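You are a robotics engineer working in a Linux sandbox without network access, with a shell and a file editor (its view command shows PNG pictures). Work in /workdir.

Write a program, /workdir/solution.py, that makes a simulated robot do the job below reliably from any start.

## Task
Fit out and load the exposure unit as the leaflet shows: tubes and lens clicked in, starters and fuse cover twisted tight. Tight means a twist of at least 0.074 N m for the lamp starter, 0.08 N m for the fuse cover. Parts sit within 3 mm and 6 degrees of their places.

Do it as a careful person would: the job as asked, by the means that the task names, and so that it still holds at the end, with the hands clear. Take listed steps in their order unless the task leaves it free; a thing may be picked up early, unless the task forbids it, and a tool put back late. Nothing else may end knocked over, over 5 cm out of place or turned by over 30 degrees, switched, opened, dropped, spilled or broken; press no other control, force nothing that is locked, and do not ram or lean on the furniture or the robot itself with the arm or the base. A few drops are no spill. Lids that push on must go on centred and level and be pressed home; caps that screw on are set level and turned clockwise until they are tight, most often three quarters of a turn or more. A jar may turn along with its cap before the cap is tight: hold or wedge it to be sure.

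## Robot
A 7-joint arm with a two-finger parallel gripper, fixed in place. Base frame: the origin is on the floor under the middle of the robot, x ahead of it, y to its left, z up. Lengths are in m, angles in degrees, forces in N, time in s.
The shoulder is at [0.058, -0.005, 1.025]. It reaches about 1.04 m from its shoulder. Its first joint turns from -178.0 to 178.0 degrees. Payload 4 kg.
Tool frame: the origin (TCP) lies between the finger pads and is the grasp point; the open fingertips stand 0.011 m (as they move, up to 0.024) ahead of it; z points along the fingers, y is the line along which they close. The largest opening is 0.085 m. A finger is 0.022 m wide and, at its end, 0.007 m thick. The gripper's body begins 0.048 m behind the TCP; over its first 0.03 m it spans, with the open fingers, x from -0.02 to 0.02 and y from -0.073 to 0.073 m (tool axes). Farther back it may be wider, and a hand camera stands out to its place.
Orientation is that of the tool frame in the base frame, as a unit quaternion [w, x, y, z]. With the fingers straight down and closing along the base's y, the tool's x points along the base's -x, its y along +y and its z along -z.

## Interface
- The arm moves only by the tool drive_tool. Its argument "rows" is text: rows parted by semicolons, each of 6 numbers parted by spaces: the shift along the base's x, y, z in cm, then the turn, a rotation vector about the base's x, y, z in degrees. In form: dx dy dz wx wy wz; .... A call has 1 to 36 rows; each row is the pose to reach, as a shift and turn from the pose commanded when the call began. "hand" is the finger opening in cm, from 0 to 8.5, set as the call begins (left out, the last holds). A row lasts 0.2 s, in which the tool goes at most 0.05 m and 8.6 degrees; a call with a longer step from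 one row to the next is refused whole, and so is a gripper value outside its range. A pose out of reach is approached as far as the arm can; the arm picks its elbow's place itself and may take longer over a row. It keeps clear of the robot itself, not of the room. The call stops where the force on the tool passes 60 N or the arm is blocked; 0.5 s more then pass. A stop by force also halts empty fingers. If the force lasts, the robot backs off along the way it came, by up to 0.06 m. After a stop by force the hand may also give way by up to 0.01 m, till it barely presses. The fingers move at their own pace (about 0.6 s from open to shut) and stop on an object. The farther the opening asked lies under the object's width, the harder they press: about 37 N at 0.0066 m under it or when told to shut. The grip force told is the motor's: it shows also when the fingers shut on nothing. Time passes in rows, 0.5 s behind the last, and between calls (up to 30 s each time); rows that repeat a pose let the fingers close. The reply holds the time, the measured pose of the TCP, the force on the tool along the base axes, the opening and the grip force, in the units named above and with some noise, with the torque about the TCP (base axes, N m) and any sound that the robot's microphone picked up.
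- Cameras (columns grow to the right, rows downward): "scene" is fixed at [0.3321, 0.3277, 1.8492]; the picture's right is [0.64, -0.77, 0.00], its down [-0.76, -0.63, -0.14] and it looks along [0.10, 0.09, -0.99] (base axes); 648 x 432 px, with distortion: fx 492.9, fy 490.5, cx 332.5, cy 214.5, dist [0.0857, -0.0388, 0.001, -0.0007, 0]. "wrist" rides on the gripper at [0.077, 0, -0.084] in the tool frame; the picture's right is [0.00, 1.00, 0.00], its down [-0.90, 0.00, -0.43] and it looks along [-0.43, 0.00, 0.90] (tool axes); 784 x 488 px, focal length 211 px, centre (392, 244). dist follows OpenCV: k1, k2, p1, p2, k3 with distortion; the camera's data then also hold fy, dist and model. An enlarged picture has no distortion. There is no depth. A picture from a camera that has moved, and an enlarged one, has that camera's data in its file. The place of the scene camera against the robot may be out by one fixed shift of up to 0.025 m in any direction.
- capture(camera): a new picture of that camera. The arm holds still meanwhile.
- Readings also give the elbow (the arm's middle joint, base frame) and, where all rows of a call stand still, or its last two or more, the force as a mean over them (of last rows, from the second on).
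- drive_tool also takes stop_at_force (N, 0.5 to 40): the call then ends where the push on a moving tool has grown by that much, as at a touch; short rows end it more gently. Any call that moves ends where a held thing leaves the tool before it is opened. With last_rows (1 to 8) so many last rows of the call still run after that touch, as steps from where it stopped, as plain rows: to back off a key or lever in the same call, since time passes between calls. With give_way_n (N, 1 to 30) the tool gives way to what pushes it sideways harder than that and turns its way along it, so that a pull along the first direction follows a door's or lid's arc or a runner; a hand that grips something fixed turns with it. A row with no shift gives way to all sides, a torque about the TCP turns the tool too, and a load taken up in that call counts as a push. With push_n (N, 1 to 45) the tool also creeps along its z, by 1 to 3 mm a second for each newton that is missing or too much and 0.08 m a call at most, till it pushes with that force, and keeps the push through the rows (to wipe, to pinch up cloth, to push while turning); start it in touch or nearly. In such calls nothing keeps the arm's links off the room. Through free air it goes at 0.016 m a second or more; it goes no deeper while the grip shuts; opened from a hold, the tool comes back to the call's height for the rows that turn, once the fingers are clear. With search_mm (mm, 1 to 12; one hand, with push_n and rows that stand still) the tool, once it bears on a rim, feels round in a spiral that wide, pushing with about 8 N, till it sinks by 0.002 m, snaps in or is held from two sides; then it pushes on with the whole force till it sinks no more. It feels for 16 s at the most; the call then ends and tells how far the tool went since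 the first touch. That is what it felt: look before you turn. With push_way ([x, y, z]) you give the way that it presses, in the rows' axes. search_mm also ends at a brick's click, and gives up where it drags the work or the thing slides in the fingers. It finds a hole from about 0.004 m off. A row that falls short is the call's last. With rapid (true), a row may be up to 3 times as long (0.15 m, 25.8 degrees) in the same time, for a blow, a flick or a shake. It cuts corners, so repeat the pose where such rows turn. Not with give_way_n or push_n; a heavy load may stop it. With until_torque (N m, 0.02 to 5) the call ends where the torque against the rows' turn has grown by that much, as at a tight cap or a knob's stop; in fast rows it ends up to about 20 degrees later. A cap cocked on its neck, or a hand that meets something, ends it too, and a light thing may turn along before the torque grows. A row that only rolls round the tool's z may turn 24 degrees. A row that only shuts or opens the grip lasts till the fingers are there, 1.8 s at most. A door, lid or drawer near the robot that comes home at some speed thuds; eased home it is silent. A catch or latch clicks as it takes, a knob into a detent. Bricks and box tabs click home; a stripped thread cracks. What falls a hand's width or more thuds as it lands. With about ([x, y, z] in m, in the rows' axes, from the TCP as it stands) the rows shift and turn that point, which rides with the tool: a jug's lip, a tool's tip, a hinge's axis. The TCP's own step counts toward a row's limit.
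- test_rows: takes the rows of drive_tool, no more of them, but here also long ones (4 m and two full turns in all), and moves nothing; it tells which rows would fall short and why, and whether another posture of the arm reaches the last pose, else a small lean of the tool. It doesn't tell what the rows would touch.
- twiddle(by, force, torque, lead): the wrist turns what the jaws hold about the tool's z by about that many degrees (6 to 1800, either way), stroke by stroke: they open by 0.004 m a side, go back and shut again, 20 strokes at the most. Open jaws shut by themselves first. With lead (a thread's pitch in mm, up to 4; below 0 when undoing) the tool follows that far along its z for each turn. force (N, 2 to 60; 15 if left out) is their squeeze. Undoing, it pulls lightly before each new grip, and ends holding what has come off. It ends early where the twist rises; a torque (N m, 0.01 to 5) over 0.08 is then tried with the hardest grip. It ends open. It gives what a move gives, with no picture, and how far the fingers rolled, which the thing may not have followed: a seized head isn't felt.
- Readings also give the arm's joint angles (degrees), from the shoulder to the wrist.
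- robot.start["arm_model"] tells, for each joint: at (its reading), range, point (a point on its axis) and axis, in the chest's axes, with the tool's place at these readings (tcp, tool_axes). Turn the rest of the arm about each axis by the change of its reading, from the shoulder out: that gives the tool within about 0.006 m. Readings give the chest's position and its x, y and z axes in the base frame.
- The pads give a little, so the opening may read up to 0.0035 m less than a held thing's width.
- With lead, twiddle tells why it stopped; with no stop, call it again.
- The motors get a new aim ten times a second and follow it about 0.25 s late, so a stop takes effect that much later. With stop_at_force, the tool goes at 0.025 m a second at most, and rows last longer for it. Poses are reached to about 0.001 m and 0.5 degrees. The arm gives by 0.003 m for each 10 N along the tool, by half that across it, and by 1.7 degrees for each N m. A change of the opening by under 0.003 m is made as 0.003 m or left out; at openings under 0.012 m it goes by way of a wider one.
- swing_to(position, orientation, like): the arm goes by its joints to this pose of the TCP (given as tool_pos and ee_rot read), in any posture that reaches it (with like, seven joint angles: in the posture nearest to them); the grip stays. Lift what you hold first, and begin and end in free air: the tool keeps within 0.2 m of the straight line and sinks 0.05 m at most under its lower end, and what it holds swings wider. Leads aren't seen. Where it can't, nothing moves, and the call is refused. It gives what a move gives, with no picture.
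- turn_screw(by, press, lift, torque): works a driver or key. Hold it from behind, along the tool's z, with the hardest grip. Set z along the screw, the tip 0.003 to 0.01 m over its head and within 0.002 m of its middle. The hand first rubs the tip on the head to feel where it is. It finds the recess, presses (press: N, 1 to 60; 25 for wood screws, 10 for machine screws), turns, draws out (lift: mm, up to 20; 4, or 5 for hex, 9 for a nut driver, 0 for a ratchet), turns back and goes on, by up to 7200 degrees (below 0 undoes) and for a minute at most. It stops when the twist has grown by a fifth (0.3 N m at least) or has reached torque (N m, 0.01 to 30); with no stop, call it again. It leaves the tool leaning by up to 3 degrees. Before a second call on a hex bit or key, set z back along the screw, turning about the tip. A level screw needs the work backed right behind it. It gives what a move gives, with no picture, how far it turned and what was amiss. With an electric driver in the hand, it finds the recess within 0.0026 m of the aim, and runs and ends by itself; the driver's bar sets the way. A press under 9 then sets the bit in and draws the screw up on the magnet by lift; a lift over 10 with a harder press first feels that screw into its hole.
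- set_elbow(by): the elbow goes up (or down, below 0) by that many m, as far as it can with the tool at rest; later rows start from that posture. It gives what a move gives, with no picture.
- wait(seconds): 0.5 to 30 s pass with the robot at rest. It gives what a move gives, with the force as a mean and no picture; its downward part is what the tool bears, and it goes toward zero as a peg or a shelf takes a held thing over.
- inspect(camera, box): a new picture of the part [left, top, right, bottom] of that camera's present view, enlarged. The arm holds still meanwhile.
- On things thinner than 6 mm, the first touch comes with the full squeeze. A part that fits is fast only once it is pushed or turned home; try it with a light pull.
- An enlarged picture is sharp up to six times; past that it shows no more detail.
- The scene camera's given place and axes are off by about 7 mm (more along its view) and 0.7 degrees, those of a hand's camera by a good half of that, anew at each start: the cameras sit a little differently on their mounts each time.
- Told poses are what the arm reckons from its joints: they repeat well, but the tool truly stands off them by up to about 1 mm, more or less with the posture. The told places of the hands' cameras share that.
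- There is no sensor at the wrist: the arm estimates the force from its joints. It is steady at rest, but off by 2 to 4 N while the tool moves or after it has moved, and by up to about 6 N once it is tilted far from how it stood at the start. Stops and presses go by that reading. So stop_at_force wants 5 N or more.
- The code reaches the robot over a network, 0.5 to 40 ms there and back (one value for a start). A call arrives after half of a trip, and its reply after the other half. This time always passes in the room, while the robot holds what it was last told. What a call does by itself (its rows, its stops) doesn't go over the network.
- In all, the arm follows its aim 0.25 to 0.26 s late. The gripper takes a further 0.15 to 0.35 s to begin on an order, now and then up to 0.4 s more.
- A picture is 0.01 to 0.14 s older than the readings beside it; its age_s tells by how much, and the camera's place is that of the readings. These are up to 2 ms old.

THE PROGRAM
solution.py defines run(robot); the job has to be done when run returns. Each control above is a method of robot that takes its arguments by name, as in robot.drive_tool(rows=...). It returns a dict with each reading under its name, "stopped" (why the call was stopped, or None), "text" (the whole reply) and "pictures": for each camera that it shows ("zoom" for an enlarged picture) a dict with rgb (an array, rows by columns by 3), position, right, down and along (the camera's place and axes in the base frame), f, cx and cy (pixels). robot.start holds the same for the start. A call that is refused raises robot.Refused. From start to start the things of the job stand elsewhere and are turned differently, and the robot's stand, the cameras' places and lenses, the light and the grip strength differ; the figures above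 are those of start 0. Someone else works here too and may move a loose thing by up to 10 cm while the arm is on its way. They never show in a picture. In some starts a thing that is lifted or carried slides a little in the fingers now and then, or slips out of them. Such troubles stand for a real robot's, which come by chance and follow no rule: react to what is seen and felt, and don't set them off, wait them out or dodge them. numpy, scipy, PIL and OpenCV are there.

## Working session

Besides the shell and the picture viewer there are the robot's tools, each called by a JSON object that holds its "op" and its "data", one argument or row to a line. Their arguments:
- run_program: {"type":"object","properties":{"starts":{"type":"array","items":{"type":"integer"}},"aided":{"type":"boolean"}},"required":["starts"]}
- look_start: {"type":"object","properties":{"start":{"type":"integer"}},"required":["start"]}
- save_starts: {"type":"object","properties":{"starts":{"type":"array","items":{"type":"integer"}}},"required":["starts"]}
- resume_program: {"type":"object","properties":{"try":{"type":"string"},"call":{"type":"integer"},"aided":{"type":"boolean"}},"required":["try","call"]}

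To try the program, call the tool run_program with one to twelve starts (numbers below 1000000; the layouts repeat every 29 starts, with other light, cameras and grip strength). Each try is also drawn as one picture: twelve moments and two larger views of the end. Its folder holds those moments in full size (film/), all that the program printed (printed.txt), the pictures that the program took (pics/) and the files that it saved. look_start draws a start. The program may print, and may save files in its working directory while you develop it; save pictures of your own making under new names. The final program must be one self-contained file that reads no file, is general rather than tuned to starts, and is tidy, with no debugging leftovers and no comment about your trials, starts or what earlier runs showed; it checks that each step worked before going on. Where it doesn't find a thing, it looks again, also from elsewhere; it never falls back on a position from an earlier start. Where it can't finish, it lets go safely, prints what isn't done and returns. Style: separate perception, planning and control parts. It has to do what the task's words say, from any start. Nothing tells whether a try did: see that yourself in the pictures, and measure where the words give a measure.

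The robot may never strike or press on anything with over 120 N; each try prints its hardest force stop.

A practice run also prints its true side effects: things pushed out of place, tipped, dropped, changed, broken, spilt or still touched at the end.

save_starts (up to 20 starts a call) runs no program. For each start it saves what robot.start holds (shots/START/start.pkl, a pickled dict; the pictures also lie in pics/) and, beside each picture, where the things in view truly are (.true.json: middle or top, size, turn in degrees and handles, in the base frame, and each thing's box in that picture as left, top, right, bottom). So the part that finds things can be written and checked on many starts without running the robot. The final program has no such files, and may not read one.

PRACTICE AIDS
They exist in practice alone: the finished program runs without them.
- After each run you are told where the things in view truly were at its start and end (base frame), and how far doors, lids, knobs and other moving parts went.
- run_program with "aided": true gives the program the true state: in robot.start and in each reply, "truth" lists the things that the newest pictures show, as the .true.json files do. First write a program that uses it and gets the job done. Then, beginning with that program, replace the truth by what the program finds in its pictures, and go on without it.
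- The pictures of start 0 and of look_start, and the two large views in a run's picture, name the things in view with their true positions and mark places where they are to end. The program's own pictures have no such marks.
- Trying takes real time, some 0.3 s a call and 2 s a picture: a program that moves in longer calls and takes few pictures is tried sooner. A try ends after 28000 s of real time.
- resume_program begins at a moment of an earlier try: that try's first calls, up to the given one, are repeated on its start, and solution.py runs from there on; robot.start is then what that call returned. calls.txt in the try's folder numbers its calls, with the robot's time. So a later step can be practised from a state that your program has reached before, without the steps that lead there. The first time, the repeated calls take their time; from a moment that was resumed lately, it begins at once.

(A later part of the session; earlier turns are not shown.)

```bash
cd /workdir/dev; export OMP_NUM_THREADS=1 OPENBLAS_NUM_THREADS=1; python u3.py $(seq 0 14) > ../tmp/o1 & python u3.py $(seq 15 28) > ../tmp/o2; wait; cat ../tmp/o1; tail -n +10 ../tmp/o2
```

```text
lamp tube 24 7.88478962434388e-32 0.033005239807969294
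lamp starter 368 0.0 0.2109252721830473
fuse 190 0.0 0.6303934788587893
pilot lens 332 0.0 0.3239884590150005
fuse cover 300 0.0 0.04917535854297511
ring weight 36 0.0 0.4524525914023254
pressure pad 144 0.0 0.0
glass top 160 1.238781328667866e-34 0.6406205195266369
coated screen 72 1.4222613552263388e-34 0.8520559317176055
0 5s tube:0.4(0,22) tube:NONE tube:0.6(0,15) tube:0.9(7,7) star:3.3(23,23) star:S5.5(44,45)3.2(23,23) star:S5.6(37,51)2.4(15,15) star:S5.9(45,45)2.4(15,15) fuse:0.6(7,8) lens:2.7(8,8) cove:0.4(8,8) top:2.6(8,8) scre:3.5(15,15) pad:0.2(15,15) weig:1.2(15,15) weig:1.2(16,15)
1 6s tube:0.4(0,15) tube:0.8(0,7) tube:0.7(0,7) tube:0.9(7,0) star:L1.3(0,0)S5.9(44,45)2.4(15,15) star:L2.6(15,0)S5.9(44,45)2.4(15,15) star:S6.0(37,51)0.9(15,15) star:S6.9(38,51)0.8(8,8) fuse:0.4(0,0) lens:1.5(0,0) cove:0.3(0,0) top:1.4(0,0) scre:3.5(15,15) pad:0.0(8,8) weig:0.8(8,7) weig:0.8(8,8)
2 6s tube:0.4(0,15) tube:0.4(0,15) tube:1.0(7,7) tube:2.3(7,0) star:L1.4(0,0)S6.2(44,45)1.0(15,15) star:L1.5(0,0)S6.2(44,45)0.9(15,15) star:S7.2(29,59)0.2(7,8) star:S8.0(37,51)0.2(0,0) fuse:0.4(0,0) lens:1.5(0,0) cove:S7.2(27,59)0.3(0,0) top:1.4(0,0) scre:2.9(15,15) pad:0.0(0,0) weig:0.6(0,0) weig:1.3(19,0)
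3 5s tube:0.4(0,15) tube:0.4(0,15) tube:0.9(7,7) tube:1.7(7,0) star:L1.7(0,0)S6.8(44,45)0.9(15,15) star:L2.7(14,14)S7.1(37,51)0.9(8,8) star:S9.1(29,59)0.1(0,0) star:S9.1(30,59)0.2(0,0) fuse:1.0(15,15) lens:1.5(0,0) cove:0.3(0,0) top:1.4(0,0) scre:2.0(0,0) pad:0.0(0,0) weig:0.6(0,0) weig:0.8(11,8)
4 6s tube:0.4(0,15) tube:0.4(0,15) tube:1.0(7,7) tube:2.3(7,0) star:L2.0(14,15)S6.1(44,45)1.0(15,15) star:S6.1(32,59)0.9(15,15) star:S6.3(44,45)0.2(8,8) star:S6.7(37,51)0.2(0,0) fuse:0.4(0,0) lens:5.7(30,59) cove:0.3(0,0) top:1.4(0,0) scre:2.0(0,0) pad:0.0(7,0) weig:0.6(0,0) weig:0.6(0,0)
5 5s tube:0.4(0,15) tube:1.4(7,7) tube:1.6(15,7) tube:NONE star:L1.4(0,0)S6.3(44,45)2.4(15,15) star:S6.8(44,45)2.4(15,15) star:S10.0(29,59)0.9(15,15) star:NONE fuse:0.4(0,0) lens:1.5(0,0) cove:0.3(0,0) top:1.4(0,0) scre:2.4(8,8) pad:0.0(8,8) weig:0.7(8,7) weig:0.8(7,8)
6 5s tube:0.4(0,15) tube:0.8(0,7) tube:0.8(7,7) tube:1.5(7,0) star:S6.2(30,59)2.8(23,23) star:S6.3(37,51)2.6(15,15) star:S6.6(45,45)1.0(15,15) star:NONE fuse:0.4(0,0) lens:2.1(0,0) cove:0.3(0,0) top:1.4(0,0) scre:2.9(15,15) pad:0.1(8,15) weig:0.8(7,7) weig:1.7(5,30)
7 7s tube:0.4(0,15) tube:0.5(0,15) tube:1.2(7,7) tube:2.2(7,0) star:L1.5(0,0)5.8(58,31) star:L1.5(0,0)5.9(58,31) star:S4.9(6,51)0.1(0,0) star:S5.9(37,51)0.2(0,0) fuse:0.6(8,8) lens:1.5(0,0) cove:0.3(0,0) top:1.4(0,0) scre:2.0(0,0) pad:0.0(8,8) weig:0.6(0,0) weig:0.6(0,0)
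8 5s tube:0.7(10,17) tube:0.5(7,15) tube:1.9(7,7) tube:2.9(24,20) star:L1.6(0,0)6.0(58,30) star:L3.3(14,15)6.1(58,30) star:S8.3(30,59)0.1(0,0) star:S8.7(40,51)0.2(0,0) fuse:S10.1(30,59)0.4(0,0) lens:1.5(0,0) cove:L3.2(15,0)5.8(58,30) top:1.4(0,0) scre:2.0(0,0) pad:0.0(0,0) weig:0.9(15,7) weig:1.0(16,7)
9 5s tube:0.6(10,17) tube:0.5(7,15) tube:1.4(7,7) tube:2.9(24,20) star:L2.0(15,15)S6.3(37,51)0.1(0,0) star:L2.3(15,0)S6.3(37,51)0.2(0,0) star:S6.6(30,59)0.1(0,0) star:S7.0(30,59)0.2(0,0) fuse:0.5(0,0) lens:1.7(0,0) cove:0.3(0,0) top:1.4(0,0) scre:2.0(0,0) pad:0.0(0,0) weig:0.6(0,0) weig:0.8(8,8)
10 6s tube:0.5(0,15) tube:0.5(7,15) tube:1.1(7,7) tube:2.6(12,10) star:L1.4(0,0)S6.0(30,59)0.1(0,0) star:S5.9(29,59)0.2(0,0) star:S6.1(37,51)0.1(0,0) star:S7.2(30,59)0.2(0,0) fuse:0.4(0,0) lens:1.6(0,0) cove:0.3(0,0) top:1.4(0,0) scre:2.0(0,0) pad:0.0(8,8) weig:0.7(0,0) weig:0.7(0,0)
11 7s tube:1.4(7,15) tube:3.7(36,33) tube:NONE tube:NONE star:0.3(7,8) star:L1.4(0,0)S6.4(37,51)0.3(0,0) star:L1.5(0,0)S6.6(45,45)0.1(0,0) star:S9.5(29,59)0.9(15,15) fuse:0.4(0,0) lens:1.6(0,0) cove:L1.3(1,0)5.9(58,30) top:1.4(0,0) scre:2.0(0,0) pad:0.0(0,0) weig:0.6(0,0) weig:0.6(0,0)
12 6s tube:0.4(0,14) tube:0.4(0,14) tube:0.8(7,7) tube:1.7(7,0) star:L1.4(0,0)S5.8(51,37)2.6(15,15) star:L1.7(0,0)S5.7(44,45)2.2(15,15) star:1.2(15,15) star:0.7(7,8) fuse:0.4(0,0) lens:1.5(0,0) cove:0.3(0,0) top:1.4(0,0) scre:4.8(31,31) pad:0.4(23,23) weig:0.6(0,0) weig:0.6(0,0)
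13 6s tube:0.4(0,15) tube:0.8(0,7) tube:0.8(7,7) tube:1.5(7,0) star:L1.5(0,0)S5.9(44,45)3.0(23,23) star:L2.5(15,0)S6.3(37,51)2.9(23,23) star:L4.5(14,14)S5.9(38,51)2.2(15,15) star:5.8(58,31) fuse:0.5(0,0) lens:1.5(0,0) cove:0.3(0,0) top:1.4(0,0) scre:4.6(31,31) pad:0.0(8,8) weig:0.8(8,7) weig:0.8(8,8)
14 6s tube:0.7(10,17) tube:0.5(7,15) tube:1.6(12,12) tube:2.5(12,10) star:L3.4(15,0)S5.7(44,45)0.2(7,8) star:S6.0(37,51)0.4(7,8) star:S6.9(29,59)0.1(0,0) star:7.7(58,31) fuse:0.5(0,0) lens:1.5(0,0) cove:0.3(0,0) top:1.4(0,0) scre:2.0(0,0) pad:0.0(0,0) weig:0.6(0,0) weig:0.6(0,0)
15 5s tube:0.5(0,15) tube:0.5(0,15) tube:1.5(7,7) tube:2.6(17,10) star:S6.3(44,45)0.1(0,0) star:S6.0(44,45)0.2(0,0) star:S6.8(30,59)0.1(0,0) star:S8.2(29,59)0.2(0,0) fuse:0.4(0,0) lens:1.5(0,0) cove:0.3(0,0) top:1.4(0,0) scre:2.4(8,8) pad:0.0(0,0) weig:0.9(14,7) weig:1.2(9,15)
16 6s tube:0.5(0,15) tube:0.5(0,15) tube:1.5(7,7) tube:2.6(17,10) star:0.1(0,0) star:L3.4(0,0)S6.0(45,45)0.2(0,0) star:S6.1(44,45)0.1(0,0) star:S6.2(44,45)0.2(0,0) fuse:0.6(8,7) lens:1.5(0,0) cove:0.3(0,0) top:1.4(0,0) scre:2.0(0,0) pad:0.0(7,0) weig:0.6(0,0) weig:0.6(0,0)
17 6s tube:0.4(0,15) tube:0.8(0,7) tube:1.0(7,7) tube:1.9(15,0) star:L1.3(0,0)S6.1(44,45)2.2(15,15) star:1.9(23,23) star:L3.3(0,0)S6.1(45,45)0.4(8,8) star:S6.4(37,51)0.4(8,8) fuse:0.5(0,0) lens:1.5(0,0) cove:0.3(0,0) top:1.4(0,0) scre:2.0(0,0) pad:0.0(2,8) weig:0.7(0,0) weig:0.7(0,0)
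18 5s tube:0.4(0,15) tube:0.4(0,15) tube:0.9(7,7) tube:2.3(7,0) star:L1.3(0,0)5.2(58,31) star:L1.8(0,0)S5.9(52,37)1.8(23,23) star:L2.6(15,15)S5.9(44,45)0.8(15,15) star:S7.4(29,59)0.4(7,8) fuse:0.4(0,0) lens:1.5(0,0) cove:0.3(0,0) top:1.4(0,0) scre:2.5(8,8) pad:0.2(15,15) weig:0.6(0,0) weig:0.6(0,0)
19 6s tube:0.4(0,15) tube:0.4(0,15) tube:1.0(7,7) tube:2.0(17,10) star:L1.2(0,0)5.7(59,31) star:L1.5(0,0)S6.6(44,45)0.5(8,8) star:L2.5(15,15)S6.7(44,45)0.1(0,0) star:5.5(57,23) fuse:S9.8(29,59)0.4(0,0) lens:6.0(37,37) cove:0.3(0,0) top:1.4(0,0) scre:2.0(0,0) pad:0.0(0,0) weig:0.8(14,8) weig:1.7(24,8)
20 6s tube:0.4(0,15) tube:0.4(0,15) tube:1.0(7,7) tube:2.3(7,0) star:L1.4(0,0)S6.3(44,45)1.0(15,15) star:S5.7(51,37)0.9(15,15) star:S6.5(44,45)0.2(7,8) star:S7.6(44,45)0.2(0,0) fuse:0.4(0,0) lens:1.5(0,0) cove:0.3(0,0) top:1.4(0,0) scre:2.0(0,0) pad:0.0(0,0) weig:0.6(0,0) weig:0.9(15,8)
21 4s tube:0.4(0,15) tube:0.4(0,15) tube:1.2(7,7) tube:2.3(17,10) star:0.4(7,8) star:L2.6(0,0)S6.3(44,45)0.5(8,8) star:S8.8(30,59)0.1(0,0) star:S10.1(37,51)0.2(0,0) fuse:0.4(0,0) lens:2.0(8,8) cove:0.7(15,15) top:1.4(0,0) scre:2.0(0,0) pad:0.0(0,0) weig:0.6(0,0) weig:1.3(5,15)
22 5s tube:0.5(0,15) tube:0.5(7,15) tube:1.3(7,7) tube:3.0(24,20) star:L3.8(15,14)S6.5(44,45)0.1(0,0) star:S6.1(29,59)0.2(0,0) star:S7.1(29,59)0.1(0,0) star:S9.6(37,51)0.2(0,0) fuse:0.4(0,0) lens:1.6(0,0) cove:0.4(8,8) top:1.4(0,0) scre:2.0(0,0) pad:0.0(0,0) weig:0.6(0,0) weig:0.9(15,8)
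23 6s tube:0.5(0,15) tube:0.5(0,15) tube:1.5(7,7) tube:2.6(17,10) star:L1.9(0,0)S6.4(45,45)0.1(0,0) star:S5.9(44,45)0.2(0,0) star:S6.8(29,59)0.1(0,0) star:S8.6(30,59)0.2(0,0) fuse:0.4(0,0) lens:L1.5(15,0)6.4(29,59) cove:0.3(0,0) top:1.4(0,0) scre:2.0(0,0) pad:0.0(0,0) weig:0.6(20,0) weig:1.4(0,23)
24 7s tube:0.4(0,15) tube:0.5(0,15) tube:1.2(7,7) tube:2.2(7,0) star:L1.5(0,0)S6.3(51,37)0.2(0,0) star:L1.5(0,0)S6.3(51,37)0.2(0,0) star:S6.5(44,45)0.1(0,0) star:S8.2(33,59)0.2(0,0) fuse:0.4(0,0) lens:1.7(0,0) cove:0.3(0,0) top:1.4(0,0) scre:2.0(0,0) pad:0.0(0,0) weig:0.6(0,0) weig:1.2(3,15)
25 8s tube:0.4(0,15) tube:0.4(0,15) tube:0.9(7,7) tube:1.1(7,0) star:L1.2(0,0)S6.2(44,45)0.9(15,15) star:L2.0(15,15)S6.3(44,45)0.9(8,8) star:L2.1(0,0)S6.2(44,45)0.1(0,0) star:S6.1(44,45)0.2(0,0) fuse:0.4(0,0) lens:L2.3(14,15)5.6(29,59) cove:0.8(15,15) top:1.4(0,0) scre:2.0(0,0) pad:0.0(0,8) weig:0.6(0,0) weig:1.1(20,8)
26 7s tube:0.5(0,15) tube:0.5(7,15) tube:1.1(7,7) tube:2.6(12,10) star:L1.4(0,0)S6.5(37,51)0.1(0,0) star:L1.5(0,0)S6.6(44,45)0.2(0,0) star:L2.3(14,15)S6.3(37,51)0.1(0,0) star:S7.7(29,59)0.2(0,0) fuse:0.4(0,0) lens:1.6(0,0) cove:0.4(8,8) top:1.4(0,0) scre:2.0(0,0) pad:0.0(0,0) weig:0.6(0,0) weig:1.5(3,23)
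27 6s tube:0.4(0,15) tube:0.5(0,15) tube:1.2(7,7) tube:2.8(7,0) star:L3.0(0,0)S7.0(45,45)0.3(7,8) star:S5.9(37,51)0.3(0,0) star:L7.5(15,0)S6.2(37,51)0.1(0,0) star:S9.0(30,59)0.2(0,0) fuse:0.6(8,8) lens:1.5(0,0) cove:0.3(0,0) top:1.4(0,0) scre:2.0(0,0) pad:0.0(0,0) weig:1.0(15,7) weig:1.0(9,15)
28 5s tube:0.4(0,15) tube:0.4(0,15) tube:0.9(7,7) tube:1.7(7,0) star:0.9(15,15) star:L1.3(0,0)S6.3(45,45)0.9(8,8) star:S9.0(29,59)0.1(0,0) star:NONE fuse:0.6(8,8) lens:1.5(0,0) cove:0.3(0,0) top:1.4(0,0) scre:2.7(0,0) pad:0.0(0,0) weig:0.6(0,0) weig:0.6(0,0)
```

```bash
cd /workdir; ls runs/013_start58 runs/013_start58/film | head -40; tail -c 2500 runs/013_start58/printed.txt; head -5 runs/013_start58/calls.txt | cut -c1-200; ls runs
```

```text
runs/013_start58:
calls.txt
film
film.png
pics
printed.txt
shots.pkl
solution.py

runs/013_start58/film:
00_0s.png
01_7s.png
02_14s.png
03_14s.png
04_21s.png
05_27s.png
06_35s.png
07_42s.png
08_50s.png
09_50s.png
10_57s.png
11_62s.png
 69 -40]
      #28 pic 14
      #29 t50 [-429.4 -109.   195.1] F [-1.9 -1.7  0.1] T [0.21, -0.21, -0.06] w85.1 g0 [ 85  55  12  42 -16  60 -30]
      #30 pic 15
      #31 t52 [-252.8  -72.6  200.1] F [-2.   0.9  1.6] T [-0.1, -0.16, -0.03] w85.1 g0 [ 71  55  11  37 -14  78 -19]
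      #32 pic 16
      #33 t54 [-31.7 -72.9 201.1] F [-1.6 -0.1  1.7] T [0.01, -0.03, 0.05] w85.1 g0 [64 48 19 53 -5 73 -6]
      #34 pic 17
      #35 t57 [164.3 -72.5 200.6] F [-1.9  2.2 -0.3] T [-0.39, -0.32, -0.08] w85.1 g0 [46 46 18 56 -7 69 12]
      #36 pic 18
      #37 t59 [359.4 -72.6 201.1] F [-0.4  0.7  1. ] T [-0.12, -0.01, 0.06] w85.1 g0 [26 55 15 37 -9 77 28]
      #38 pic 19
      #39 t62 [ 536.4 -109.3  196.3] F [-0.7  0.   0.4] T [-0.02, -0.06, 0.08] w85.1 g0 [ 13  55  15  42 -11  60  42]
      #40 pic 20
* [11] survey 
   <glass top [-253.9   13.1   15.8] ax (np.float64(0.1), -0.0) s0.88 err [ 1.1  0.9 -1.7] true tilt 0 yaw 0>
   <screen [335.8  30.   13. ] ax (np.float64(0.1), -0.0) s0.89 err [ 0.5 -0.9 -1.3] true tilt 0 yaw 0>
   <pressure pad [ 486.9 -157.8   36.1] ax (np.float64(0.2), 24.2) s0.88 err [-0.1 -0.8 -1.9] true tilt 0 yaw -156>
   <lamp tube [ 136.2 -139.2   11.7] ax [ 1.    0.   -0.01] s0.92 err [ 1.4 -0.1 -1.4] true tilt 4 yaw 0>
   <lamp tube [ -34.  -186.3   11.8] ax [-1.    0.   -0.02] s0.91 err [ 0.8 -0.2 -1.4] true tilt 4 yaw 0>
   <lamp tube [ -33.9 -139.2   11.9] ax [ 1.   -0.    0.01] s0.90 err [ 1.   0.2 -1.3] true tilt 4 yaw 0>
   <lamp tube [ 124.9 -246.2   -4.3] ax [-1.    0.07  0.  ] s0.83 err [ 0.5 -0.3 -1.4] true tilt 116 yaw -4>
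   <ring weight [-360.1 -177.4    8. ] ax [ 0. -0.  1.] s0.95 err [ 0.7  0.1 -1.3] true tilt 0 yaw -105>
   <ring weight [-260.  -139.2    8. ] ax [ 0. -0.  1.] s0.89 err [ 0.5 -0.1 -1.3] true tilt 0 yaw 80>
   <starter [369.8 -72.2  10.5] ax [-0.56  0.83  0.  ] s0.93 err [ 0.4  0.1 -1.7] true tilt 90 yaw 34>
   <starter [ 248.6 -134.1   10.5] ax [-0.92  0.4   0.  ] s0.92 err [-0.  -0.2 -0.6] true tilt 90 yaw 66>
   <starter [303.9 -83.5  10.5] ax [ 0.83 -0.56 -0.  ] s0.90 err [ 0.2 -0.5 -1.7] true tilt 90 yaw 56>
   <starter [ 337.1 -235.8    5. ] ax [ 0. -0.  1.] s0.90 err [ 0.6 -0.2 -1. ] true tilt 0 yaw -91>
   <pilot lens [-191.  -114.7   10. ] ax [ 0. -0.  1.] s0.82 err [ 0.9  0.9 -1.3] true tilt 0 yaw -142>
   <fuse cover [-234.9 -203.2   15. ] ax [ 0. -0.  1.] s0.84 err [ 0.7  0.2 -1.2] true tilt 0 yaw 95>
   <fuse [-184.3 -215.9    7. ] ax [ 0. -0.  1.] s0.77 err [ 0.3  0.2 -1.2] true tilt 0 yaw 98>
1 3.0 s drive_tool
2 3.0 s inspect
3 6.5 s drive_tool
4 6.5 s inspect
5 14.2 s drive_tool
002_start1
004_start11
005_start11
006_start8
007_start8
008_start12
009_start10
010_start0
010_start1
011_start11
011_start14
011_start17
011_start19
011_start2
011_start21
011_start3
011_start4
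011_start5
011_start6
011_start7
011_start8
012_start8
013_start58
013_start59
013_start60
013_start61
013_start62
013_start63
013_start64
013_start65
013_start66
013_start67
013_start68
013_start69
```

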